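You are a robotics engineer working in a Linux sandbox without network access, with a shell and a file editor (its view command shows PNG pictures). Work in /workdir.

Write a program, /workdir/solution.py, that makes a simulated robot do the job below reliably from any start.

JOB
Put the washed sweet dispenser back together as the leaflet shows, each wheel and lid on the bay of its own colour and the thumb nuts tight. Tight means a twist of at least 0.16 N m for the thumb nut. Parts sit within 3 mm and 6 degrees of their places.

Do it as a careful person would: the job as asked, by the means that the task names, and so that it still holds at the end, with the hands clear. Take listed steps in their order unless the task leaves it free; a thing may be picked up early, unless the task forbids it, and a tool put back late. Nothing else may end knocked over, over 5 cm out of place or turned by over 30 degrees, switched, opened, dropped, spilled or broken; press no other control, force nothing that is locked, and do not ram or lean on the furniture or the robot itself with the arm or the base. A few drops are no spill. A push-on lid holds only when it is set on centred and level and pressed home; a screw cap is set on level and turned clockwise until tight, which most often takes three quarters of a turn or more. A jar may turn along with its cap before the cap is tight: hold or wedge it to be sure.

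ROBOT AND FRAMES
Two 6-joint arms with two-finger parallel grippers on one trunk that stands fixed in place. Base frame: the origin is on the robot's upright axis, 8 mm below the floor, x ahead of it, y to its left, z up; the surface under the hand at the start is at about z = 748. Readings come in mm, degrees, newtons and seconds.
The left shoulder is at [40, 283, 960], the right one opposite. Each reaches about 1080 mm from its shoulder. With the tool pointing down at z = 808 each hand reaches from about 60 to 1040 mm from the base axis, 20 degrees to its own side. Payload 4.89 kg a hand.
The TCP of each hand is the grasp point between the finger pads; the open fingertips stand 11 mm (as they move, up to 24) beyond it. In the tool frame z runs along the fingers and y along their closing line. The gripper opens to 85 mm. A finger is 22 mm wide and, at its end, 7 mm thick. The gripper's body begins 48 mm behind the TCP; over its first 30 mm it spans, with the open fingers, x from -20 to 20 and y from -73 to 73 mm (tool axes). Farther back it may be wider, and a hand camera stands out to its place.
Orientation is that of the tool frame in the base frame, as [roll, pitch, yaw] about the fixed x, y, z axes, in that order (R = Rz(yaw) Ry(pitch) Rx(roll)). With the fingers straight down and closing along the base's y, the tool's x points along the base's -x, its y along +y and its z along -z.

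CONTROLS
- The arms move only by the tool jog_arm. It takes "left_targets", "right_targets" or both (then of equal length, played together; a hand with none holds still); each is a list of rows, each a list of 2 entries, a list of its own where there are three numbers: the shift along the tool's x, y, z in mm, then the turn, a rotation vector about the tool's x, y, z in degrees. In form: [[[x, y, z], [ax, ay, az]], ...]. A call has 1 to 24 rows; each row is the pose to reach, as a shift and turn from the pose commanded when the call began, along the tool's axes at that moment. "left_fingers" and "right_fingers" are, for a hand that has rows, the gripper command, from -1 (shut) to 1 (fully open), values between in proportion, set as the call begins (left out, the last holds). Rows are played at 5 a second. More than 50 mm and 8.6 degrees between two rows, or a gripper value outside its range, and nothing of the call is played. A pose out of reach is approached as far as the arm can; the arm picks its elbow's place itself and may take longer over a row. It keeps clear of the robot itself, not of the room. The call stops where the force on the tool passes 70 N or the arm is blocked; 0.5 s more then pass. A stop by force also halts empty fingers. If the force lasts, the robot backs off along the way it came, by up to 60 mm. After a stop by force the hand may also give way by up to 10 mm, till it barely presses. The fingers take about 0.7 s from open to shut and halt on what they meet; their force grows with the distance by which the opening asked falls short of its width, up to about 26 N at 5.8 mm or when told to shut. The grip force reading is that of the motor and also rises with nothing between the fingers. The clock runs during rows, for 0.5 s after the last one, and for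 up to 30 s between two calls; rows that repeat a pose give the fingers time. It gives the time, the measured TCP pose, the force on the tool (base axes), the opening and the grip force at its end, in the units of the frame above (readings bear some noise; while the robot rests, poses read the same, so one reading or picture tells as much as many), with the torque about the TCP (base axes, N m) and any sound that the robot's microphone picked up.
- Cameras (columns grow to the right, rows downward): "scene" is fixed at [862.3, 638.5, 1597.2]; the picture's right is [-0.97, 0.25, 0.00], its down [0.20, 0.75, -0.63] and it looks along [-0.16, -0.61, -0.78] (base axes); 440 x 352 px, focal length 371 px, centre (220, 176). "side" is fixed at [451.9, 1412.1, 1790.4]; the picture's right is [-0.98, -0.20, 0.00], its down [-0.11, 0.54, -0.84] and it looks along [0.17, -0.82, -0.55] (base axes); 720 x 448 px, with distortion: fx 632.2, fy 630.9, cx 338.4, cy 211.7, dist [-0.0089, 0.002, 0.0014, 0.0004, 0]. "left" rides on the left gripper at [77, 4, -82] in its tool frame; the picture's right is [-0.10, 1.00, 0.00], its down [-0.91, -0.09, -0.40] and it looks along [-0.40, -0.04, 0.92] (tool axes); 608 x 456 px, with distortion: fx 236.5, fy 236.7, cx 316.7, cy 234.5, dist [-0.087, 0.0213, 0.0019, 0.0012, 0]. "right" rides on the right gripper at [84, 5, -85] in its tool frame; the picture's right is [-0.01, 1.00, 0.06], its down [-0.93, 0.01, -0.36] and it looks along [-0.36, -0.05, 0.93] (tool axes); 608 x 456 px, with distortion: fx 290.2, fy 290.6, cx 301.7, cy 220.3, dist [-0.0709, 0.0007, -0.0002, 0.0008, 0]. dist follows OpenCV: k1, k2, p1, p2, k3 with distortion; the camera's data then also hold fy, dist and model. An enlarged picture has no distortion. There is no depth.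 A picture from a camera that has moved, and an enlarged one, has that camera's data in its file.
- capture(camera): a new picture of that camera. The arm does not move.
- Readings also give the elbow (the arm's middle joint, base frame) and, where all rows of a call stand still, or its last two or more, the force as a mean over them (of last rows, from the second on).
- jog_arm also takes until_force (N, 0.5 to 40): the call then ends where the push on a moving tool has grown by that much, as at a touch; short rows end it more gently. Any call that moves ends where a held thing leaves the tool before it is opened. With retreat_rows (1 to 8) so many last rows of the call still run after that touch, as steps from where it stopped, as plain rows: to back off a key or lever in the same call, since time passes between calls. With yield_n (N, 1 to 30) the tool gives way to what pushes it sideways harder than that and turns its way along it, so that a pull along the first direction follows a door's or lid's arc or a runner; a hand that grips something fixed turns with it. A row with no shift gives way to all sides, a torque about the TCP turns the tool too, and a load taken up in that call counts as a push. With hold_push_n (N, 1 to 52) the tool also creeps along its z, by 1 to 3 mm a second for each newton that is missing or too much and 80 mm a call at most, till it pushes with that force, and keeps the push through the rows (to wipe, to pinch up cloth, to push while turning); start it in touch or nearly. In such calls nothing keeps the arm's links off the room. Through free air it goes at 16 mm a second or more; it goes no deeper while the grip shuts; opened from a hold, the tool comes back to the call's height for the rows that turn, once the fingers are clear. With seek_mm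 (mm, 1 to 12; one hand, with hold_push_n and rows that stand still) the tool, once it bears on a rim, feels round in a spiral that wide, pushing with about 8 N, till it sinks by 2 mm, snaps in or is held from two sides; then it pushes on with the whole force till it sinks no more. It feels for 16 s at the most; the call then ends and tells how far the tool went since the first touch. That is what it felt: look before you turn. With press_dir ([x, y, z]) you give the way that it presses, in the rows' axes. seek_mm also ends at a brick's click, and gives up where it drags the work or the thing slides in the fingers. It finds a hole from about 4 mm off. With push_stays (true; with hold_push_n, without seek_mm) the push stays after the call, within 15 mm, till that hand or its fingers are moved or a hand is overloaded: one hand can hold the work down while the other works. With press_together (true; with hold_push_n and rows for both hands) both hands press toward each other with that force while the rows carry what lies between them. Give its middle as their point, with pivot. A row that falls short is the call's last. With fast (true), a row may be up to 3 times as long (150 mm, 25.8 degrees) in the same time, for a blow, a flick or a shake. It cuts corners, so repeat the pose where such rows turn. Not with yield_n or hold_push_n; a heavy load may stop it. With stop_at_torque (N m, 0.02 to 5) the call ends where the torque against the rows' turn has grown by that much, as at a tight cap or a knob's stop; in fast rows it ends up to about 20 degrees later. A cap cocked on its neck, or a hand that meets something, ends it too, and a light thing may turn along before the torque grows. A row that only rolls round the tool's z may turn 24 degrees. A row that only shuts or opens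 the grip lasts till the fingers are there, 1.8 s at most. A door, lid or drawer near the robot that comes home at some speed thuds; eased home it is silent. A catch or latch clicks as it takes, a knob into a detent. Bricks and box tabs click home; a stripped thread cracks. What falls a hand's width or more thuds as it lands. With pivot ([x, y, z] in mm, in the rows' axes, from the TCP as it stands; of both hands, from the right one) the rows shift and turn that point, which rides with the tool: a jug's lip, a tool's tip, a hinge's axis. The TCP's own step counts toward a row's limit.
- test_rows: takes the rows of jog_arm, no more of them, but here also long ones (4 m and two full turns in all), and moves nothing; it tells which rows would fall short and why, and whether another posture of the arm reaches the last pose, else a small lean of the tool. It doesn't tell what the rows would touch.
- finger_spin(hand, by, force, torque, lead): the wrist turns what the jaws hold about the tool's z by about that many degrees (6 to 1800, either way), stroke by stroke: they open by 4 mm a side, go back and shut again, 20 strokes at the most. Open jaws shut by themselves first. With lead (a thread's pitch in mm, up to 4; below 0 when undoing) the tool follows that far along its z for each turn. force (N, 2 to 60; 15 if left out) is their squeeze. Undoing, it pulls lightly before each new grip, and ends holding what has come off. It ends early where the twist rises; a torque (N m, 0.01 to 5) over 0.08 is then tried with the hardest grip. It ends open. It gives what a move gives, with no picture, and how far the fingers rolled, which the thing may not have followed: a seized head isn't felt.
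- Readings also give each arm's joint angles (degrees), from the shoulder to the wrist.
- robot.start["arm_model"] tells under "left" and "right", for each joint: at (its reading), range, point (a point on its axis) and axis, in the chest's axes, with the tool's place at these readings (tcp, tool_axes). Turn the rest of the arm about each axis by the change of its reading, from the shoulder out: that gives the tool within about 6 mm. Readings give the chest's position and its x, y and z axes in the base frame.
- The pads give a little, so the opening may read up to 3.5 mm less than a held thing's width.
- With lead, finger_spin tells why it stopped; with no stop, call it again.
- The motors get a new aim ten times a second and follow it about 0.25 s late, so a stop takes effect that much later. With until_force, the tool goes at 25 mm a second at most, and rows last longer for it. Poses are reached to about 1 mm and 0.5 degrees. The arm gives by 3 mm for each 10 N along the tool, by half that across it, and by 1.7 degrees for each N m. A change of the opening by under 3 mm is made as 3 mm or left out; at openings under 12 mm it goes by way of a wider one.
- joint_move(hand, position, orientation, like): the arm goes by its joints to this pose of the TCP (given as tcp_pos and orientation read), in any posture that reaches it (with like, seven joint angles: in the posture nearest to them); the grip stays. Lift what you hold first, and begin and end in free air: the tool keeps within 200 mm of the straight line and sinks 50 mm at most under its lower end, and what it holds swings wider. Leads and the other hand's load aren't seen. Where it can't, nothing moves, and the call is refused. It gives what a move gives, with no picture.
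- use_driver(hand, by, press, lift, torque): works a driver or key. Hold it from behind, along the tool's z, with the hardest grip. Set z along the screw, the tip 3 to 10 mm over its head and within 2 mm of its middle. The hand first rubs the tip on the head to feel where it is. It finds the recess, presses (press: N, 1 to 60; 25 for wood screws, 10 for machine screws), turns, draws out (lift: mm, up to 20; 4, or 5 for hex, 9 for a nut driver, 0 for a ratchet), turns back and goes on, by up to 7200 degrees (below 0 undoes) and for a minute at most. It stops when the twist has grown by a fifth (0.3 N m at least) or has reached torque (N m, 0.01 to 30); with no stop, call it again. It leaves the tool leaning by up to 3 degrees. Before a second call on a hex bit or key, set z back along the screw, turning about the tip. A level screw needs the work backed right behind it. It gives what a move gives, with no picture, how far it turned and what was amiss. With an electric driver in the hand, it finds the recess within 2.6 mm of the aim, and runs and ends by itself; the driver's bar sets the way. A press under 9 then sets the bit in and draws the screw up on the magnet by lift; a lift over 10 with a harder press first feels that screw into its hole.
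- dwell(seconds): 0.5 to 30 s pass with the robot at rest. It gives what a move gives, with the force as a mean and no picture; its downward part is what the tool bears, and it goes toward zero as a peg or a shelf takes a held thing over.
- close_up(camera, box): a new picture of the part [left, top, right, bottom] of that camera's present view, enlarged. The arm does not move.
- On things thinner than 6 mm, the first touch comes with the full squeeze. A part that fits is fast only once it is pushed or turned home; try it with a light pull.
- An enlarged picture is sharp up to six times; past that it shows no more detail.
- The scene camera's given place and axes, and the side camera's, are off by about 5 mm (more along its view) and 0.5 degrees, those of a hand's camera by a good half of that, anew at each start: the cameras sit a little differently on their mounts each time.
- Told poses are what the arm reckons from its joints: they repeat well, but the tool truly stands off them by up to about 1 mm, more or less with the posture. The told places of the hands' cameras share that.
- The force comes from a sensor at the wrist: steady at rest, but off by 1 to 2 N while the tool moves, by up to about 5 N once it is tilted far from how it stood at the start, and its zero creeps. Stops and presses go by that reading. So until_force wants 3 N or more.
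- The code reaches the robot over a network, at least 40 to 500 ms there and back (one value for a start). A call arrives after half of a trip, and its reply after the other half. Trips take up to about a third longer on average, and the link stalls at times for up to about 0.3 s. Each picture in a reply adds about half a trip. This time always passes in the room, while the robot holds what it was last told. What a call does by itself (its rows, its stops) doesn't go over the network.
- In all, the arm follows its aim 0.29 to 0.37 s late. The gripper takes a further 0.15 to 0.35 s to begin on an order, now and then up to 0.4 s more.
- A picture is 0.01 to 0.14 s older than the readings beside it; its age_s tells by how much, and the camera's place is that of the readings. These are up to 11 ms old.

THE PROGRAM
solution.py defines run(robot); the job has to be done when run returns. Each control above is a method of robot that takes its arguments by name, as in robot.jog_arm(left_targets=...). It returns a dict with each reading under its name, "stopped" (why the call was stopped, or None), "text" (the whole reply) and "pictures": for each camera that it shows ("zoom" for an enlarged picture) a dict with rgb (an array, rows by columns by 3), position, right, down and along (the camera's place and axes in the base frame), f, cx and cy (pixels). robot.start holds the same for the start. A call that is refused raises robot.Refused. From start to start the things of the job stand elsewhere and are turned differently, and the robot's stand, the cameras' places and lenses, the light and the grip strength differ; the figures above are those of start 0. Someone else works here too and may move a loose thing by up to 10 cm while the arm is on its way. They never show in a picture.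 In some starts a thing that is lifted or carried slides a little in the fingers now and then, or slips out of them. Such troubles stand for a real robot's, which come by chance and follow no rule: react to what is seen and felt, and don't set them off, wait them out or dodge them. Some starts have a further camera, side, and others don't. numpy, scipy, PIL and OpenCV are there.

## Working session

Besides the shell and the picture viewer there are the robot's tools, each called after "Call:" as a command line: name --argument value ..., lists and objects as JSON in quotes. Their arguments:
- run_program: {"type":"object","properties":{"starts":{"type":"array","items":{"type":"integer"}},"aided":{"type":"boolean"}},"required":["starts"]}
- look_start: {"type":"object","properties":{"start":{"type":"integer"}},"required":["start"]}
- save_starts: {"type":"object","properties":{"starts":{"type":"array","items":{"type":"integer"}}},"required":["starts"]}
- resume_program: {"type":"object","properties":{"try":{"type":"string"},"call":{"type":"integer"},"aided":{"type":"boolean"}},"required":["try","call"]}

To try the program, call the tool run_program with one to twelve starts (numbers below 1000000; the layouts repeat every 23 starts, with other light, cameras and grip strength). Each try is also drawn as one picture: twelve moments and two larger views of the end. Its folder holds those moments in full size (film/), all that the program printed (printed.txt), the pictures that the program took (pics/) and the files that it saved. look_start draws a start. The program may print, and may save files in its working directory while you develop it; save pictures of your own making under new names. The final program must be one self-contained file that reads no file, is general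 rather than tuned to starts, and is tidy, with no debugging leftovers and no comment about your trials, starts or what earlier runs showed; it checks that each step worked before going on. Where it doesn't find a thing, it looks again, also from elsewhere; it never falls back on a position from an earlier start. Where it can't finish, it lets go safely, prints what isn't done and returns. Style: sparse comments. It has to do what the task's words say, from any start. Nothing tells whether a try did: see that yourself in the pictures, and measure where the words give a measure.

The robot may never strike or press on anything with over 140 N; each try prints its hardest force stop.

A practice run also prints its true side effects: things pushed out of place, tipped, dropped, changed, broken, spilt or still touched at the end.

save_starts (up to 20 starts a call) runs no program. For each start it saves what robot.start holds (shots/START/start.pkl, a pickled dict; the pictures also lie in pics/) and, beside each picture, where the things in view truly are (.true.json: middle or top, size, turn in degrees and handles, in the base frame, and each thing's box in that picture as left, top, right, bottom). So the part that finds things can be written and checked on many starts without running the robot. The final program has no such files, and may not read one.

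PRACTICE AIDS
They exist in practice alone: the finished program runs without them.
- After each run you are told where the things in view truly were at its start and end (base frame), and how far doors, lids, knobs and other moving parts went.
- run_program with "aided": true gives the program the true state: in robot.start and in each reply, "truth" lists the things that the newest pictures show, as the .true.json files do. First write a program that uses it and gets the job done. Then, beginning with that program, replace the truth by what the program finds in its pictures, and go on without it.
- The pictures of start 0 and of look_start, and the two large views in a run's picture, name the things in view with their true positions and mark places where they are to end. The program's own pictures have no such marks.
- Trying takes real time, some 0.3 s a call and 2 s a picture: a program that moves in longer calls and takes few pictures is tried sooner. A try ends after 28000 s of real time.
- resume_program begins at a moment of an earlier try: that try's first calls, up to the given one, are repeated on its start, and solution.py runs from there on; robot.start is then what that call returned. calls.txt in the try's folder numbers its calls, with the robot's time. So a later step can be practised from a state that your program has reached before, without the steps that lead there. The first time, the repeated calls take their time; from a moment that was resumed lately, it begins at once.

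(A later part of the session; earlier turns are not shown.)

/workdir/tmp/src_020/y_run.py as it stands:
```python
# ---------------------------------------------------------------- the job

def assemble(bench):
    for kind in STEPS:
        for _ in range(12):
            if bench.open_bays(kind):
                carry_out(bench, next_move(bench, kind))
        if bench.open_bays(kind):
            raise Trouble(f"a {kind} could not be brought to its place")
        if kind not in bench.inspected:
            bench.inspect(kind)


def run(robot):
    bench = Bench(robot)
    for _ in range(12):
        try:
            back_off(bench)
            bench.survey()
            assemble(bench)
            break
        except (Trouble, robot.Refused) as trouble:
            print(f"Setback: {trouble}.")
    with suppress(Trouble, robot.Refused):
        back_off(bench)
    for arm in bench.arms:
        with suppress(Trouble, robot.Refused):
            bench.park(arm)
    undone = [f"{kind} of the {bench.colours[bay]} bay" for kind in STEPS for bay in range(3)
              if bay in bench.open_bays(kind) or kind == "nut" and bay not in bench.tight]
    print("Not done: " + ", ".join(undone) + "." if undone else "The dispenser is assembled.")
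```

```bash
cd /workdir && ls src tmp && wc -l src/* && ls runs | tail -20
```

```text
src:
a_geometry.py
b_views.py
c_space.py
d_arm.py
e_fit.py
f_parts.py
g_bench.py
h_plan.py
i_work.py
j_nuts.py
y_run.py

tmp:
a.png
b.png
b_links.py
b_nut1.py
b_nut2.py
b_nut3.py
ba.py
ba2.pkl
bases.pkl
c.png
cal.pkl
det.pkl
e1.py
e10.py
e11.py
e12.py
e13.py
e14.py
e15.py
e16.py
e2.py
e3.py
e4.py
e5.py
e6.py
e7.py
e8.py
e9.py
ed.py
ex.py
fails0.pkl
fails10.pkl
fake.py
hf0.pkl
hf10.pkl
lib0.py
mk_resume.py
mont.py
o.png
o1.txt
o2.txt
ortho.py
p1.txt
p2.txt
planall.sh
probe.py
rect.py
rings.py
rooms.pkl
rooms2.pkl
rr.py
sol_025.py
sol_029.py
src.py
src_020
stats.py
t.py
t1.py
t10.py
t11.py
t12.py
t13.py
t14.py
t15.py
t16.py
t17.py
t18.py
t19.py
t2.py
t20.py
t21.py
t22.py
t23.py
t24.py
t3.py
t4.py
t5.py
t6.py
t7.py
t8.py
t9.py
t_det.py
t_det2.py
t_det3.py
t_dims.py
t_plan.py
t_room.py
t_room2.py
whole.py
x.py
x_meas.py
x_phys.py
x_resume.py
x_survey.py
x_tip.py
x_trace.py
  150 src/a_geometry.py
  234 src/b_views.py
  232 src/c_space.py
  136 src/d_arm.py
  138 src/e_fit.py
  233 src/f_parts.py
  279 src/g_bench.py
  233 src/h_plan.py
  173 src/i_work.py
   76 src/j_nuts.py
   36 src/y_run.py
 1920 total
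026_start125
026_start126
026_start131
026_start132
026_start133
026_start134
027_start132
028_start132
029_start138
029_start139
029_start140
029_start141
029_start142
029_start145
029_start152
029_start155
030_start161
030_start169
030_start174
030_start175
```

```bash
cd /workdir && cat src/g_bench.py src/i_work.py
```

```text
# ---------------------------------------------------------------- the bench

# Where the hands look on the mat (x, y), and from how far, in each round of a search.
SURVEYS = [((-185, 90), (-260, -60, 150, 360), 470), ((-240, -50, 160), (-290, -150, 50, 270), 420),
           ((-200, -20, 200), (-320, -190, 0, 200, 420), 380)]


class Bench:
    """What is known of the room, and the ways to move and look about in it."""

    def __init__(self, robot):
        self.robot, self.rng = robot, np.random.default_rng(0)
        self.arms = [Arm(robot, side) for side in ("right", "left")]
        self.base = self.mat = self.leaflet = self.busy = None
        self.parts, self.doubts, self.clutter, self.room_views = [], [], [], []
        self.colours, self.tight, self.surveyed = COLOURS, set(), False

    def locate(self):
        """A first, rough idea of where the dispenser and the mat are."""
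        views = [View(self.robot.capture(camera=camera)["pictures"][camera]) for camera in ("scene", "left", "right")]
        _, base, colours = max((find_rings(view, USUAL_TABLE_Z) for view in views), key=lambda found: found[0])
        if base is None:
            for arm in self.arms:
                arm.line(arm.pose + [0, -40 * arm.model.sign, 25, 0, 0], until_force=8)
            raise Trouble("the dispenser is not in view")
        self.base, self.colours = face_front(views, base, colours)
        self.mat = find_mat(views, self.base)

    @property
    def table(self):
        return self.base.origin[2]

    @property
    def scale(self):
        return self.base.scale

    def by_nearness(self):
        return sorted(self.arms, key=lambda arm: np.linalg.norm(arm.model.shoulder - self.mat.at([0, 80, 0])))

    def other(self, arm):
        return self.arms[arm is self.arms[0]]

    def obstacles(self, arm, *without, parked=False):
        """The room with the other arm, as it stands or once it is parked."""
        room, other = self.room(arm, *without), self.other(arm)
        room.balls = other.spheres(self.berth(other) if parked else other.pose) + [0, 0, 0, ARMS_APART]
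        return room

    def room(self, arm, *without):
        room = Obstacles(self.table)
        room.box(Frame(arm.model.shoulder * [1, 0, 1], 0.0), (-300, -650, -1000), (150, 650, -140))
        room.box(self.mat, (MAT_HALF[0] + 110, -1500, -800), (1200, 1500, 1500))
        room.box(self.mat, (-500, -1500, -800), (800, -950, 1500))
        room.box(self.mat, (70, 470, 0), (500, 1500, 300))
        if not self.surveyed:
            room.box(self.mat, (-330, -400, 0), (500, 1500, 270))
            room.box(self.mat, (200, -400, 0), (500, 1500, 310))
            return room
        for low, high in self.clutter:
            room.box(self.mat, low, high)
        side = LEAFLET_HALF_WIDTH + 2
        room.box(self.leaflet, (-2, -side, -20), (110, side, LEAFLET_SLANT + 10), LEAFLET_LEAN)
        base = arm.base or self.base
        room.box(base, (-34, -BLOCK_END - 2, 0), (BLOCK_FRONT, BLOCK_END + 2, RING_TOP))
        room.box(base, (BLOCK_FRONT, -BLOCK_END, 0), (BLOCK_BACK, BLOCK_END, BLOCK_TOP))
        for y in map(bay_y, range(3)):
            room.box(base, (RAIL_FRONT, y - RAIL_SIDE, 38), (BLOCK_FRONT, y + RAIL_SIDE, RAIL_TOP))
            room.post(base.at([ROD_X, y, ROD_TOP]), ROD_RADIUS)
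        for part in self.parts:
            kind = KINDS[part.kind]
            if part in without:
                continue
            if part.kind == "spout" or part.fallen:
                corners = part.lie.apply(creases(part.kind, 12.0)[0])
                room.box(Frame(part.foot, part.yaw, base.scale), corners.min(0), corners.max(0))
            else:
                room.post(part.foot + kind.height * base.scale * UP, kind.radius * base.scale)
        return room

    def travel(self, arm, goal, opening=None):
        """Goes to a pose, higher than any loose part stands, and with a load over the mat."""
        def allowed(pose):
            return arm.grasp is None or (abs(self.mat.local(pose[:3])[:2]) < MAT_HALF - 40).all()

        hand = arm.shape() if opening is None else np.concatenate([arm.shape(), arm.model.hand(opening, opening)])
        room = self.obstacles(arm)
        room.floor += KINDS["hopper"].height * self.scale - TIGHT
        arm.clear_z = 0.0
        arm.follow(Router(arm.model, room, hand, arm.pose, goal).route(self.rng, allowed), opening)
        arm.clear_z = goal[2]

    def berth(self, arm):
        x, y, z = grid(np.arange(270, 451, 30.0), arm.model.shoulder[1] * np.arange(0.7, 1.4, 0.1), [self.table + 470]).T
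        poses = np.c_[x, y, z, np.full(len(x), 180.0), np.zeros(len(x))]
        cost = pose_costs(arm.model, self.room(arm, *self.parts), poses, arm.model.hand(85, 85), least=25)
        return poses[np.argmin(cost + (x - abs(y)) / 100)]

    def park(self, arm):
        if np.linalg.norm(arm.position - self.berth(arm)[:3]) > 10:
            self.travel(arm, self.berth(arm))

    def take_turn(self, arm):
        """Gets the other arm out of the way."""
        self.park(self.other(arm))
        self.busy = arm

    def outlooks(self, arm, point, distance, room):
        """Poses with a view of the point, their lines of sight and their costs."""
        poses, sights = arm.aimed(point, distance, grid(np.arange(0, 360, 20.0), np.arange(-35, 66, 10.0)))
        cost = pose_costs(arm.model, room, poses, arm.shape(), least=ROOMY + 4)
        keep = np.isfinite(cost) & (sights[:, 2] < -0.55)
        return poses[keep], sights[keep], cost[keep]

    def calibrate(self, arm):
        centre, room = self.base.at([35, 0, 70]), self.obstacles(arm)
        poses = np.concatenate([self.outlooks(arm, centre, distance, room)[0] for distance in (330, 400, 480)])
        poses = np.concatenate([poses + np.c_[aside * tool_axes(poses)[..., 1], 0 * poses[:, :2]] for aside in (-170, 0, 170)])
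        axes = tool_axes(poses)
        eyes = poses[:, :3] + axes @ arm.eye
        local = unit(self.base.local(eyes) - [0, 0, PLATE_TOP])
        usable = (pose_costs(arm.model, room, poses, arm.shape(), least=ROOMY + 4) < 6) & (local[:, 0] < 0.2) & (local[:, 2] > 0.68)
        usable &= self.rng.random(len(poses)) < 0.8  # so that a second attempt looks from elsewhere
        poses, axes, eyes = poses[usable], axes[usable], eyes[usable]
        if len(poses) < 10:
            raise Trouble(f"the {arm.side} hand has no view of the dispenser")
        # Each view tells of the dispenser's place, the camera's shift and the scale; take those that tell most.
        effects = np.concatenate([np.broadcast_to(np.eye(3), axes.shape), -axes, (eyes - centre)[..., None] / 400], -1)
        lessons, known, chosen = effects.transpose(0, 2, 1) @ effects, 0.01 * np.eye(7), []
        for _ in range(6):
            best = np.argmin(np.trace(np.linalg.inv(known + lessons), axis1=1, axis2=2))
            known = known + lessons[best]
            chosen.append(arm.model.unwound(poses[best]))
        views = []
        for pose in sorted(chosen, key=lambda pose: pose[3], reverse=chosen[0][3] < 0):
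            self.travel(arm, pose)
            views.append(arm.zoom(centre, 150))
        base = self.base
        if not self.surveyed:
            base, colours = rings_in_all(views, self.table)
            if abs(wrap(base.yaw - self.base.yaw)) > 90:
                base, colours = replace(base, yaw=base.yaw + 180), colours[::-1]
            self.colours = colours
        base, slip, share = calibrate(views, base, self.colours)
        if share < 0.68:
            raise Trouble("the dispenser was not found")
        arm.base, arm.slip = base, slip
        if not self.surveyed:
            self.base = base
            self.mat.origin[2] = self.table
            self.room_views += [View(view.picture, slip, view.hidden) for view in views]

    def look_down(self, arm, point, distance, radius, sight=-UP):
        """A picture of the point, as nearly along a line of sight as the arm gets."""
        poses, sights, cost = self.outlooks(arm, point, distance, self.obstacles(arm))
        if not len(poses):
            return None
        poses = np.array([arm.model.unwound(pose) for pose in poses])
        cost = cost / 3 + 25 * (1 - sights @ unit(sight)) + pose_gap(poses, arm.model.unwound(arm.pose)) / 300
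        self.travel(arm, poses[np.argmin(cost)])
        return arm.zoom(point, radius)

    def in_the_open(self, points):
        x, y, _ = np.moveaxis(self.base.local(points), -1, 0)
        free = (x < -44) | (x > BLOCK_BACK + 10) | (abs(y) > BLOCK_END + 10)
        x, y, _ = np.moveaxis(self.leaflet.local(points), -1, 0)
        return free & ((x < -10) | (abs(y) > LEAFLET_HALF_WIDTH + 10))

    def vacant(self, points):
        return np.all([np.linalg.norm((points - part.middle(self.scale))[..., :2], axis=-1) > spread(part, self.scale) + 6
                       for part in self.parts], 0) & self.in_the_open(points)

    def patches(self, views):
        """The middles of the patches of mat that something else than the known parts covers, the plainest first."""
        points = floor_points(self.mat, *(np.arange(6 - half, half - 5, 3.0) for half in MAT_HALF), 10.0)
        cover = cv2.morphologyEx(bare_mat(views, self.base, points).clip(0), cv2.MORPH_BLACKHAT, np.uint8(band(39, 3, 0, 40) > 0))
        covered = np.uint8((cover > 0.18) & self.vacant(points))
        count, labels = cv2.connectedComponents(cv2.morphologyEx(covered, cv2.MORPH_OPEN, np.ones((3, 3), np.uint8)))
        patches = sorted((labels == label for label in range(1, count)), key=lambda patch: -(cover[patch] ** 2).sum())
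        return [points[patch].mean(0) - 10 * UP for patch in patches if patch.sum() > 14]

    def examine(self, arm, spot, kinds):
        """What part is at a spot and how it lies, judged from above and from both its ends."""
        spot, scale = np.r_[spot[:2], self.table], self.scale
        view = self.look_down(arm, spot + 20 * UP, 280, 95)
        found = [coloured(view, settle_on(view, resting(Part(kind, spot, lie=lie), spot, scale), scale, 21), scale)
                 for kind in kinds for lie in LIES[kind] if view]
        others = [part for part in self.parts if np.linalg.norm((part.middle(scale) - spot)[:2]) > 10]
        found = [part for part in found if not any(overlap(part, other, scale) for other in others)]
        best = max(found, key=proven, default=None)
        if best is None or proven(best) < 0.5:
            return []
        found += [spun(part, 180, scale) for part in found if looks_alike(part) == 360]
        views = [view] + [self.look_down(arm, best.middle(scale), 240, 70, end * level(best.yaw) - UP) for end in (-1, 1)]
        for part in found:
            part.score = np.mean([fit_part(view, part, scale).score for view in views if view])
        found = [part for part in found if proven(part) > 0.7]
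        return sorted(found, key=lambda part: KINDS[part.kind].proof - part.score)[:1]

    def spot(self, view, near=None):
        """The sure and all sightings of loose parts in a view: on the mat and just beside it, or only near a point."""
        spots = self.mat.at(grid(np.arange(-300, 300, 3.0), np.arange(-360, 470, 3.0), [0]))
        if near is not None:
            spots = spots[np.linalg.norm(spots - near, axis=1) < 170]
        view.hide(self.base.at(grid([-34, BLOCK_BACK], [-BLOCK_END, BLOCK_END], [0])))
        view.hide(self.base.at(grid([BLOCK_FRONT, BLOCK_BACK], [-BLOCK_END, BLOCK_END], [BLOCK_TOP])))
        for part in self.parts:
            if part.bay is not None:
                view.hide(outline_points(part, self.scale))
        spots = spots[self.in_the_open(spots)]
        found = [part for kind in STEPS if self.open_bays(kind) for part in sightings(view, kind, self.scale, spots)]
        return unexplained(view, distinct(found, self.scale), self.scale), found

    def check_around(self, arm, point):
        for seen in self.spot(arm.zoom(point, 170), point)[0]:
            if not any(overlap(seen, known, self.scale) for known in self.parts + self.doubts):
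                self.doubts.append(seen)
                raise Trouble(f"a {seen.kind} has been moved")

    def seated(self, arm, kind, bay):
        """The part that has dropped into its seat, if one has."""
        seat = seat_of(kind, bay, arm.base)
        views = [self.look_down(arm, seat.middle(self.scale), 280, 80, level(self.base.yaw + side) - UP) for side in (-35, 35)]
        found = [coloured(view, settle_on(view, seat, self.scale, 1.5), self.scale) for view in views if view]
        return [part for part in found[:1] if min(map(proven, found)) > 0.8 and part.colour in (None, self.colours[bay])]

    def open_bays(self, kind):
        return [bay for bay in range(3) if not any(part.kind == kind and part.bay == bay for part in self.parts)]

    def take_stock(self, checked, found):
        """Takes the checked parts, then the best sightings, as the loose ones; gives the kinds that are missing."""
        wanted = [(kind, self.colours[bay] if kind in ("wheel", "lid") else None) for kind in STEPS for bay in self.open_bays(kind)]
        self.parts = [part for part in self.parts if part.bay is not None]
        for part in checked + distinct(found, self.scale):
            if (part.kind, part.colour) in wanted and not any(overlap(part, other, self.scale) for other in self.parts):
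                wanted.remove((part.kind, part.colour))
                self.parts.append(part)
        return {kind for kind, _ in wanted}

    def survey(self):
        """Finds all loose parts afresh, looking again from other places while any is missing."""
        if not any(arm.base for arm in self.arms):
            self.locate()
        arms, before, found, checked = self.by_nearness(), list(self.parts), [], []
        for arm in arms[::-1]:
            if arm.base is None:
                self.take_turn(arm)
                self.calibrate(arm)
        for round_, (xs, ys, distance) in enumerate(SURVEYS):
            arm, views = arms[round_ % 2], []
            self.take_turn(arm)
            for row, x in enumerate(xs):
                views += [self.look_down(arm, self.mat.at([x, y, 0]), distance, 185) for y in ys[::(-1) ** row]]
            views = [view for view in views if view]
            if not self.surveyed:
                self.mat = find_mat(views, self.base)
                self.leaflet = find_leaflet(views + self.room_views, self.mat)
            sure, faint = (sum(column, []) for column in zip(*map(self.spot, views)))
            found += sure
            missing = self.take_stock(checked, found)
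            if round_ == 0:
                self.clutter, self.surveyed = find_clutter(views, self.mat, self.parts), True
            for part in self.parts if before else ():
                if not any(same(part, known) for known in before + checked):
                    checked += self.examine(arm, part.foot, missing | {part.kind})
                    found = [seen for seen in found if round_ or not overlap(seen, part, self.scale)]
            missing = self.take_stock(checked, found)
            leads = before + sorted((part for part in faint if 0.6 < proven(part)), key=proven, reverse=True)
            leads = [part.middle(self.scale) for part in leads if part.kind in missing and self.vacant(part.middle(self.scale))]
            for spot in leads[:1] + self.patches(views)[:3 + 2 * len(missing)] + leads[1:8]:
                if missing and self.vacant(spot):
                    checked += self.examine(arm, spot, missing)
                    missing = self.take_stock(checked, found)
            due = next((kind for kind in STEPS if self.open_bays(kind)), None)
            if due in missing and round_ == 0:
                self.parts += [part for bay in self.open_bays(due) for part in self.seated(arm, due, bay)]
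            if not self.take_stock(checked, found):
                return


# ---------------------------------------------------------------- handling the parts

DEPTH_PLAY = {"nut": 3.8, None: 6.0}  # a part that stops this near its goal's height is down
OVERRUN = 5.0
RETRY_SHIFTS = ((0, 0), (0, 0), (-1.5, 0), (1.5, 0), (0, 1.5), (0, -1.5))


def check_grip(arm):
    if arm.grasp is None or arm.width < arm.held_width - 5:
        arm.grasp = None
        raise Trouble("a part has left the fingers")


def squared(part, line, scale):
    """The part once fingers that close along a line have turned its faces into their pads."""
    heading = heading_of(line @ part.axes)
    face = part.axes @ level(heading - wrap(heading, min(FLATS.get(part.kind, 1e-6), 90)))
    return part.moved(np.r_[0, 0, 0, unit(np.cross(face, line)) * np.degrees(np.arccos(min(face @ line, 1)))], scale)


def pick(bench, move):
    arm, part, scale = move.arm, move.part, bench.scale
    grip = on_part(part, move.grip)
    bench.travel(arm, raised(grip, move.hover), move.opening)
    bench.check_around(arm, part.foot)
    bench.parts = [known for known in bench.parts if not same(known, part)]
    over = outline_points(part, scale)[:, 2].max() + fingertip(move.width) + 12 - grip[2]
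    if not arm.line(raised(grip, min(over, move.hover)), step=10, rest=2, until_force=6):
        raise Trouble(f"something is in the way of the {part.kind}")
    seen = settle_on(arm.zoom(part.middle(scale), 85), part, scale, 9.0, [-8, -4, 0, 4, 8] if part.fallen else None)
    turn = wrap(seen.yaw - part.yaw, looks_alike(part))
    if proven(seen) < 0.52 or abs(turn) > 16:
        raise Trouble(f"the {part.kind} is not where it was")
    part = replace(seen, yaw=part.yaw + turn)
    grip = on_part(part, move.grip)
    if not arm.line(np.r_[grip[:2], arm.position[2], grip[3:]], grip, step=10, rest=2, until_force=6):
        raise Trouble(f"the fingers met something by the {part.kind}")
    for _ in range(3):
        arm.fingers(0)
        if abs(arm.width - move.width) < 3:
            break
        arm.fingers(move.opening)
    else:
        raise Trouble(f"the fingers did not close on the {part.kind}")
    arm.hold(squared(part, arm.axes[:, 1], scale))
    across = outline_points(arm.grasp, scale)[:, 1]
    arm.grasp.foot[1] -= (across.min() + across.max()) / 2
    arm.line(raised(grip, 10), raised(grip, move.hover), step=15)
    check_grip(arm)


def look_in_hand(arm):
    check_grip(arm)
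    part, scale = arm.held(), arm.base.scale
    seen = find_in_hand(arm.zoom(part.middle(scale), 70), part, scale, arm.axes)
    if proven(seen) > 0.5:
        arm.hold(seen)


def placing_pose(arm, foot, heading, lie=UPRIGHT):
    """The tool's pose that brings the held part's foot to a point."""
    up = arm.grasp.axes @ lie.inv().apply(UP)
    pose = np.r_[0, 0, 0, heading, np.degrees(np.arctan2(up[0], -up[2]))]
    pose[:3] = foot - tool_axes(pose) @ arm.grasp.foot
    return pose


def sink(arm, *way):
    """Goes down the way till the held part bears, and makes room for what pushes it aside."""
    calm, bottom = arm.force, way[-1][2]
    arm.line(*way, step=10, until_force=7)
    for _ in range(4):
        depth = arm.position[2] - bottom
        if depth < OVERRUN + 1.5 or arm.grasp is None:
            break
        here = arm.pose + np.r_[0.2 * (arm.force - calm)[:2], 0, 0, 0]
        arm.line(here, raised(here, -depth), step=10, until_force=9)
        if arm.position[2] - bottom > depth - 1:
            break
    check_grip(arm)


def lower(bench, arm, goal, heading):
    """Sets the held part down by touch, till it stops at the goal's height."""
    scale, kind = bench.scale, KINDS[goal.kind]
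    ahead, left, _ = np.c_[turned(arm.base.yaw).T, np.zeros((3, 2))]
    rise, fitted = rise_over(goal, scale), goal.kind if goal.bay is not None else None
    bench.travel(arm, raised(placing_pose(arm, goal.foot, heading, goal.lie), rise))
    for forward, aside in RETRY_SHIFTS:
        look_in_hand(arm)
        pose = placing_pose(arm, goal.foot, heading, goal.lie) + forward * ahead + aside * left
        above, way = raised(pose, rise), []
        if fitted == "spout":  # its plate has to pass the block's edge before the rail takes it
            mouth = (kind.mouth - kind.seat[1]) * scale
            above, way = above - 1.8 * ahead, [raised(pose, mouth - 3) - 1.8 * ahead, raised(pose, mouth - 10)]
        if fitted == "nut":
            pose = raised(pose, THREAD_RUN)
        arm.settle(above)
        sink(arm, *way, raised(pose, -OVERRUN))
        short = arm.position[2] - pose[2]
        if 0.8 - OVERRUN < short < DEPTH_PLAY.get(fitted, 2.8) and (fitted != "nut" or catch_thread(bench, arm)):
            return
        arm.line(raised(arm.pose, above[2] - arm.position[2]), step=10, rest=1, until_force=20)
    raise Trouble(f"the {goal.kind} did not go into its place")


def laid(arm, goal, axes):
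    """The goal with the held part's colour, and with its yaw at these axes of the tool."""
    yaw = heading_of(axes @ arm.grasp.axes @ goal.lie.inv().apply([1, 0, 0]))
    return replace(goal, yaw=yaw, colour=arm.grasp.colour)


def let_go(bench, arm, goal):
    bench.parts.append(laid(arm, goal, arm.axes))
    arm.grasp = None
    arm.fingers(arm.held_width + RELEASE_PLAY)
    arm.rise()


def set_aside(bench, arm, lie):
    """Sets the held part on a handy spot of the mat, turned so that a fallen one can be tipped further."""
    look_in_hand(arm)
    kind, scale, room = arm.grasp.kind, bench.scale, bench.obstacles(arm)
    room.floor -= 4  # the part may have slid in the fingers
    hand, here = arm.model.hand(arm.width, arm.width + PICK_PLAY), arm.model.unwound(arm.pose)
    model = Part(kind, np.zeros(3), lie=lie)
    models = [laid(arm, model, tool_axes(placing_pose(arm, model.foot, heading, lie))) for heading in HEADINGS]
    options = []
    for rank, spot in enumerate(free_spots(bench, model)):
        goals = [resting(model, spot, scale) for model in models]
        poses = np.array([arm.model.unwound(placing_pose(arm, goal.foot, heading, lie)) for goal, heading in zip(goals, HEADINGS)])
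        cost = pose_costs(arm.model, room, poses, hand, HOVER) + pose_gap(poses, here) / 200 + rank / 2
        if model.fallen:
            onward = turning_grips(model, better_lie(model), scale)
            poses = np.concatenate([on_part(goal, onward.grip) for goal in goals])
            cost += pose_costs(arm.model, room, poses, hand, onward.hover).reshape(len(goals), -1).min(1, initial=DETOUR_COST)
        options.append((cost.min(), rank, goals[np.argmin(cost)], HEADINGS[np.argmin(cost)]))
        if rank > 3 + min(options)[0]:
            break
    for cost, _, goal, heading in sorted(options)[:4]:
        check_grip(arm)
        if np.isfinite(cost):
            with suppress(Trouble):
                lower(bench, arm, goal, heading)
                return let_go(bench, arm, goal)
    raise Trouble("there is no room to set a part down")


def carry_out(bench, move):
    arm, goal = move.arm, move.goal
    bench.take_turn(arm)
    pick(bench, move)
    if goal is None:
        set_aside(bench, arm, move.lie)
        if move.part.fallen:
            spot = bench.parts[-1].middle(bench.scale)
            bench.parts[-1:] = bench.examine(arm, spot, [move.part.kind]) or bench.parts[-1:]
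        return
    lower(bench, arm, goal, goal.yaw + move.grip[3])
    if goal.kind == "nut" and goal.bay is not None and tighten(bench, arm, goal):
        bench.tight.add(goal.bay)
    let_go(bench, arm, goal)


def back_off(bench):
    """Lifts the hands clear; what they still hold is set down on the mat."""
    for arm in bench.arms:
        arm.rise()
        if arm.grasp:
            up = UP @ arm.held().axes
            set_aside(bench, arm, max(LIES[arm.grasp.kind], key=lambda lie: lie.apply(up)[2]))
```

```bash
cd /workdir && cat src/h_plan.py src/j_nuts.py src/y_run.py
```

```text
# ---------------------------------------------------------------- choosing grips

HEADINGS, TILTS = np.arange(0, 360, 10.0), np.arange(-36, 67, 6.0)
SYMMETRY = {"spout": 360, "wheel": 120}  # the other parts may end turned any way
FLATS = {"spout": 180, "nut": 30}  # the pads meet flat faces at these headings
PICK_PLAY, RELEASE_PLAY = 16.0, 10.0  # the fingers open this much wider than the part
HOVER, LOW_HOVER, LEAD_IN = 100.0, 32.0, 20.0
DETOUR_COST = 25.0


@dataclass
class Move:
    cost: float
    arm: Arm = None
    part: Part = None
    grip: np.ndarray = None  # the tool's pose against the part's foot and yaw
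    width: float = 0.0
    opening: float = 0.0
    hover: float = HOVER
    goal: Part = None  # without one, the part goes to any handy spot
    lie: Rotation = UPRIGHT


def cheapest(moves):
    return min(moves, key=lambda move: move.cost, default=Move(np.inf))


def pad_drop(tilt):
    """How far a pad's lowest corner lies under the middle of its square end."""
    return 11 * (np.cos(np.radians(tilt)) + abs(np.sin(np.radians(tilt))))


def grips_at(points, stances, width):
    grips = np.c_[points, stances]
    grips[:, :3] -= (fingertip(width) - 11) * tool_axes(grips)[..., 2]
    return grips


def plain_grips(kind, scale, stances):
    """Grips at these headings and tilts, with the end of the pads across the part's axis."""
    kind = KINDS[kind]
    return grips_at((kind.pad_low * scale + pad_drop(np.array(stances)[:, 1:])) * UP, stances, kind.width * scale)


def on_part(part, grips):
    return np.concatenate([part.foot + grips[..., :3] @ turned(part.yaw).T, grips[..., 3:] + [part.yaw, 0]], -1)


def pinch_plate(grips, scale, lie=UPRIGHT):
    """Which grips across a spout would close on its plate."""
    edge = scale * lie.apply(grid([SPOUT_PLATE], [0], np.linspace(0, KINDS["spout"].height, 12)))
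    x, _, z = np.moveaxis((edge - grips[:, None, :3]) @ tool_axes(grips), -1, 0)
    return ((abs(x) < 12.5) & (z < fingertip(KINDS["spout"].width) + 1.5)).any(1)


def seat_of(kind, bay, base):
    x, z, yaw = KINDS[kind].seat
    return Part(kind, base.at([x, bay_y(bay), z]), base.yaw + yaw, bay=bay)


def rise_over(place, scale):
    kind = KINDS[place.kind]
    if place.bay is None:
        return HOVER
    return max(kind.mouth * scale + LEAD_IN, HOVER) - kind.seat[1] * scale


def grip_costs(arm, room, place, every=10):
    """The cost of each plain grip (heading by tilt) on a part that stands at a place."""
    scale = arm.base.scale
    width = KINDS[place.kind].width * scale
    grips = plain_grips(place.kind, scale, grid(HEADINGS, TILTS))
    tried = grips[:, 3] % every == 0
    if place.kind == "spout":
        tried &= (grips[:, 3] % 180 != 0) | ~pinch_plate(grips, scale)
    hand = arm.model.hand(width, width + (PICK_PLAY if place.bay is None else RELEASE_PLAY))
    cost = np.full(len(grips), np.inf)
    cost[tried] = pose_costs(arm.model, room, on_part(place, grips[tried]), hand, rise_over(place, scale))
    cost = cost.reshape(len(HEADINGS), -1) + (TILTS / 36) ** 2 + 2 * (TILTS < -20)
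    if place.kind == "nut" and place.bay is not None:
        cost = np.max([np.roll(cost, turn, 0) for turn in range(7)], 0) + 20 * (TILTS != 0)
    return cost


def best_move(arm, part, picks, goal, puts, symmetry):
    apart = HEADINGS[None] - HEADINGS[:, None]
    first, last = (arm.model.winding(place.foot, place.yaw + HEADINGS) for place in (part, goal))
    swing = np.where(apart % symmetry == 0, abs(last[None] - first[:, None]) / 90, np.inf)
    cost = picks[:, None] + puts[None] + swing[..., None] * (1 + (TILTS / 45) ** 2)
    pick, put, tilt = np.unravel_index(np.argmin(cost), cost.shape)
    grip = plain_grips(part.kind, arm.base.scale, [(HEADINGS[pick], TILTS[tilt])])[0]
    width = KINDS[part.kind].width * arm.base.scale
    return Move(cost[pick, put, tilt], arm, part, grip, width, width + PICK_PLAY, goal=replace(goal, yaw=goal.yaw + apart[pick, put]))


def free_spots(bench, part):
    """Places on the mat with room round them, the handiest first."""
    spots = bench.mat.at(grid(np.arange(-230, 200, 20.0), np.arange(-290, 291, 20.0), [0.0]))
    spots[:, 2] = bench.table
    room = bench.room(bench.arms[0], part)
    gaps = room.gaps(np.c_[spots + 12 * UP, np.full(len(spots), spread(part, bench.scale))][:, None])[:, 1:].min(1)
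    reach = np.min([np.linalg.norm(spots - arm.model.shoulder, axis=1) for arm in bench.arms], 0)
    merit = np.where(gaps > 14, np.minimum(gaps, 45) - np.maximum(abs(reach - 600) - 120, 0) / 5, -np.inf)
    chosen = []
    while np.isfinite(merit.max()) and len(chosen) < 30:
        chosen.append(spots[np.argmax(merit)])
        merit[np.linalg.norm(spots - chosen[-1], axis=1) < 50] = -np.inf
    return chosen


def detour(bench, part, picks, puts):
    """The best move to a spot from which another grip takes the part on; its cost is that of both."""
    alike = (HEADINGS[None] - HEADINGS[:, None]) % SYMMETRY.get(part.kind, 10) == 0
    onward = {arm: np.where(alike[..., None], cost[None], np.inf).min(1) for arm, cost in puts.items()}
    flats = np.where(HEADINGS % FLATS.get(part.kind, 10) == 0, 0, np.inf)[:, None]
    best = Move(np.inf)
    spots, rooms = free_spots(bench, part), {arm: bench.obstacles(arm, part, parked=True) for arm in puts}
    for tried, spot in enumerate(spots if np.isfinite(list(picks.values())).any() else ()):
        there = {arm: grip_costs(arm, rooms[arm], Part(part.kind, spot)) for arm in puts}
        for turn, yaw in enumerate(HEADINGS):
            costs = {arm: np.roll(cost, -turn, 0) for arm, cost in there.items()}
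            second = min((costs[arm] + flats + onward[arm]).min() for arm in puts)
            first = cheapest(best_move(arm, part, picks[arm], Part(part.kind, spot, yaw), costs[arm], 360) for arm in picks)
            best = cheapest([best, replace(first, cost=first.cost + second)])
        if best.cost < 4 * tried:
            break
    return best


def fingertip_grips(part, scale):
    """Sets of grips that are good only for setting the part down elsewhere. Taken askew, it turns into the pads."""
    kind = KINDS[part.kind]
    bites = SPOUT_BITES if part.kind == "spout" else [(0.0, kind.bite, kind.width, 0)]
    stances = grid(np.arange(0, 360, 5.0), np.arange(-54, 55, 3.0), [-5, 0, 5])
    axes = tool_axes(np.c_[np.zeros((len(stances), 3)), stances[:, :2]])
    for x, z, width, facing in bites:
        grips = np.c_[scale * np.array([x, 0, z]) - fingertip(width * scale) * axes[..., 2] - stances[:, 2:] * axes[..., 0], stances[:, :2]]
        askew = abs(wrap(grips[:, 3] - facing, FLATS.get(part.kind, 5)))
        tried = askew <= FLATS.get(part.kind, 0) / 6
        if part.kind == "spout" and not facing:
            tried &= ~pinch_plate(grips, scale)
        strain = (grips[:, 4] / 36) ** 2 + (askew / 10) ** 2 + abs(stances[:, 2]) / 2
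        yield Move(strain[tried], None, part, grips[tried], width * scale, bites[-1][2] * scale + PICK_PLAY, LOW_HOVER)


def better_lie(part):
    """The next lie on a fallen part's way up, about a quarter turn away."""
    near = [lie for lie in LIES[part.kind] if abs(wrap(tip_of(lie) - tip_of(part.lie))) < 100]
    return min(near, key=lambda lie: round(tip_of(lie)) % 360)


def turning_grips(part, lie, scale, askew=0):
    """The set of grips with which a fallen part can be given a lie."""
    kind, across = KINDS[part.kind], part.lie.as_matrix()[1, 1] > 0.5
    x, z, width, _ = SPOUT_BITES[not across] if part.kind == "spout" else (0.0, kind.height / 2, kind.width, 0)
    stances = grid([0, 180], np.arange(-48, 67, 6.0))
    after = stances[:, 1] + wrap(tip_of(lie) - tip_of(part.lie)) * np.where(stances[:, 0], 1, -1)
    points = np.tile(scale * np.array([x, 0, z]), (len(stances), 1))
    for rest, tilt in ((part.lie, stances[:, 1]), (lie, after)):
        up = rest.inv().apply(UP)
        heights = scale * creases(part.kind, 12.0)[0] @ up
        lowest = np.maximum(heights.min() + 3 + pad_drop(tilt), heights.max() - 28)
        points += np.maximum(lowest - points @ up, 0)[:, None] * up
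    grips = grips_at(part.lie.apply(points), stances + [askew, 0], width * scale)
    tried = (after > -49) & (after < 63)
    if part.kind == "spout" and across:
        tried &= ~pinch_plate(grips, scale, part.lie)
    strain = (stances[:, 1] / 36) ** 2 + (after / 36) ** 2 + 5 * (after < -43) + (askew / 6) ** 2
    opening = min((width * scale + 0.5 * abs(askew)) / np.cos(np.radians(askew)) + PICK_PLAY, 85)
    return Move(strain[tried], None, part, grips[tried], width * scale, opening, 2 * LOW_HOVER, lie=lie)


def righting_grips(part, scale):
    """Sets of grips that tip a fallen part up or, at a price, only fetch it to a handier spot."""
    overturned = part.kind != "spout" and part.axes[2, 2] < -0.9
    for turn in range(0, 360 if overturned else 1, 30):
        for askew in range(-24, 25, 12) if part.kind in ("cup", "spout", "hopper") and not overturned else [0]:
            for lie, price in ((better_lie(part), 0), (part.lie, DETOUR_COST)):
                grips = turning_grips(replace(part, yaw=part.yaw + turn), lie, scale, askew)
                yield replace(grips, cost=grips.cost + price)


def fetch(bench, part, least, without=None):
    """The best move that takes a part to a handy spot."""
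    moves = []
    for arm in bench.arms:
        room = bench.obstacles(arm, part, without, parked=True)
        for grips in (righting_grips if part.fallen else fingertip_grips)(part, bench.scale):
            hand = arm.model.hand(grips.width, grips.opening)
            cost = pose_costs(arm.model, room, on_part(grips.part, grips.grip), hand, grips.hover, least) + grips.cost
            moves += [replace(grips, cost=cost[best], arm=arm, grip=grips.grip[best]) for best in np.argsort(cost)[:1]]
    return cheapest(moves)


def make_way(bench, parts):
    """A move that fetches a part from where no plain grip takes it, or clears away a neighbour of it."""
    pairs = [(part, other) for part in parts for other in bench.parts if other.bay is None and other is not part]
    pairs.sort(key=lambda pair: np.linalg.norm(pair[0].foot - pair[1].foot) - 2 * KINDS[pair[1].kind].height)
    for least in (TIGHT, TIGHT / 2):
        move = cheapest(fetch(bench, part, least) for part in parts)
        for part, other in pairs[:6]:
            if np.isinf(move.cost) and np.isfinite(fetch(bench, part, least, other).cost):
                move = fetch(bench, other, least)
        if np.isfinite(move.cost):
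            return move
    raise Impasse(f"no grip takes a {parts[0].kind} to its place")


def next_move(bench, kind):
    """The next part to move: to its seat, or to a spot from which a grip reaches the seat."""
    rooms = {arm: bench.obstacles(arm, parked=True) for arm in bench.arms}
    parts, bays = [part for part in bench.parts if part.kind == kind and part.bay is None], bench.open_bays(kind)
    if any(part.fallen for part in parts):
        return make_way(bench, [part for part in parts if part.fallen])
    picks = {part: {arm: grip_costs(arm, room, part, FLATS.get(kind, 10)) for arm, room in rooms.items()} for part in parts}
    puts = {bay: {arm: grip_costs(arm, room, seat_of(kind, bay, arm.base)) for arm, room in rooms.items()} for bay in bays}
    moves = {(part, bay): min((best_move(arm, part, picks[part][arm], seat_of(kind, bay, arm.base), puts[bay][arm], SYMMETRY.get(kind, 10))
                               for arm in rooms), key=lambda move: move.cost + (move.arm is not bench.busy))
             for part in parts for bay in bays if part.colour in (None, bench.colours[bay])}
    if not moves:
        raise Impasse(f"a {kind} was not found")
    count = min(len(parts), len(bays))
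    plans = [list(zip(some, order)) for some in combinations(parts, count) for order in permutations(bays, count)]
    plan = min(plans, key=lambda plan: sum(min(moves[pair].cost, 2 * DETOUR_COST) if pair in moves else 1e3 for pair in plan))
    for part, bay in sorted((pair for pair in plan if pair in moves), key=lambda pair: moves[pair].cost):
        best = moves[part, bay]
        if best.cost > DETOUR_COST:
            best = min(best, detour(bench, part, picks[part], puts[bay]), key=lambda move: move.cost + 8 * (move is not best))
        if np.isfinite(best.cost):
            return best
    return make_way(bench, parts)


# ---------------------------------------------------------------- the thumb nuts

THREAD_PITCH, THREAD_RUN, TIGHT_TORQUE = 1.25, 8.3, 0.23


def free_stroke(bench, arm, foot):
    """How far the hand can turn the nut clockwise, in whole flats."""
    poses = np.array([placing_pose(arm, foot, arm.pose[3] - turn) for turn in range(10, 121, 10)])
    hand = arm.model.hand(arm.held_width, arm.held_width + RELEASE_PLAY)
    free = np.isfinite(pose_costs(arm.model, bench.obstacles(arm), poses, hand, least=3))
    return 30 * max(np.argmin(np.r_[free, False]) // 3, 1)


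def stroke(arm, foot, heading, turns):
    return [raised(placing_pose(arm, foot, heading - turn), -THREAD_PITCH * turn / 360) for turn in turns]


def catch_thread(bench, arm):
    """Turns the nut under a light push; true if a pull then fails to lift it. The hand ends at its first heading."""
    grasp, foot, heading = arm.grasp, arm.held().foot, arm.pose[3]
    rows = stroke(arm, foot, heading, np.r_[0, 0, 0, 0:free_stroke(bench, arm, foot) + 1:6])
    arm.play(rows, hold_push_n=8, press_dir=(-UP @ arm.axes).round(4).tolist(), yield_n=2, stop_at_torque=0.2)
    low = arm.pose
    arm.line(raised(low, 10), step=2, rest=1, until_force=5)
    check_grip(arm)
    caught = arm.position[2] - low[2] < 2.5
    rows = stroke(arm, arm.held().foot, heading, np.r_[wrap(heading - arm.pose[3]):0:-7.5, 0, 0])
    if caught:
        arm.fingers(arm.held_width + RELEASE_PLAY)
    arm.play(rows)
    arm.grasp = grasp
    return caught


def tighten(bench, arm, seat):
    """Runs the nut down; true if it takes the torque, and only after most of its thread."""
    grasp, sunk, tight = arm.grasp, 0.0, False
    for _ in range(5 if abs(arm.pose[4]) < 3 else 0):
        reply = arm.robot.finger_spin(hand=arm.side, by=1440, force=15, torque=TIGHT_TORQUE, lead=THREAD_PITCH)
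        arm.read(reply)
        arm.grasp, sunk = grasp, sunk + THREAD_PITCH * reply.get("fingers rolled", 0) / 360
        if arm.stopped:
            tight = "rose to the torque" in arm.stopped
            break
    if not tight:
        tight, farther = tighten_by_strokes(bench, arm, seat)
        arm.grasp, sunk = grasp, sunk + farther
    return tight and sunk > THREAD_RUN / 2


def tighten_by_strokes(bench, arm, seat):
    """For a leaning hand, which has to swing round the rod. Gives whether the nut is tight, and how far it went."""
    def twist():
        return arm.torque[2] + np.cross(arm.position - foot, arm.force)[2] / 1000

    foot, heading, idle = arm.held().foot, arm.pose[3], []
    rows = stroke(arm, foot, heading, np.arange(0, free_stroke(bench, arm, foot) + 1, 1.5))
    feed = rows[0][2] - rows[-1][2]
    for sunk in np.arange(0, 1.6 * THREAD_RUN, feed):
        way = [raised(row, -min(sunk, max(foot[2] - seat.foot[2], 0))) for row in rows]
        idle.append(twist())
        arm.fingers(0)
        arm.play(way[5::5] + way[-1:], stop_at_torque=0.12)
        at = int(np.clip(round(wrap(heading - arm.pose[3]) / 1.5), 0, len(way) - 1))
        twists = [twist() - np.median(idle)]
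        while (len(twists) > 1 or arm.stopped) and at + 2 < len(way):
            at += 2
            arm.play(way[at - 1:at + 1] + way[at:at + 1])
            twists.append(twist() - np.median(idle))
            if min(twists[-2:]) > TIGHT_TORQUE or len(twists) > 6 and np.mean(twists[-4:]) > 0.85 * TIGHT_TORQUE:
                return True, sunk
        arm.fingers(arm.held_width + RELEASE_PLAY)
        arm.play(way[at::-5] + way[:1] * 2)
    return False, sunk


# ---------------------------------------------------------------- the job

PATIENCE = 6  # setbacks without progress; an impasse counts as three


def assemble(bench):
    for kind in STEPS:
        for _ in range(12):
            if bench.open_bays(kind):
                carry_out(bench, next_move(bench, kind))
        if bench.open_bays(kind):
            raise Trouble(f"a {kind} could not be brought to its place")


def run(robot):
    bench, setbacks = Bench(robot), []
    while not setbacks or setbacks.count(setbacks[-1]) < PATIENCE:
        try:
            back_off(bench)
            bench.survey()
            assemble(bench)
            break
        except (Trouble, robot.Refused) as trouble:
            print(f"Setback: {trouble}.")
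            setbacks += [sum(part.bay is not None for part in bench.parts)] * (3 if isinstance(trouble, Impasse) else 1)
    with suppress(Trouble, robot.Refused):
        back_off(bench)
    for arm in bench.arms if bench.mat else ():
        with suppress(Trouble, robot.Refused):
            if arm.grasp:
                arm.line(raised(arm.pose, bench.table - arm.position[2]), step=10, until_force=6)
                let_go(bench, arm, arm.held())
            bench.park(arm)
    undone = [f"{kind} of the {bench.colours[bay]} bay" for kind in STEPS for bay in range(3)
              if bay in bench.open_bays(kind) or kind == "nut" and bay not in bench.tight]
    print("Not done: " + ", ".join(undone) + "." if undone else "The dispenser is assembled.")
```

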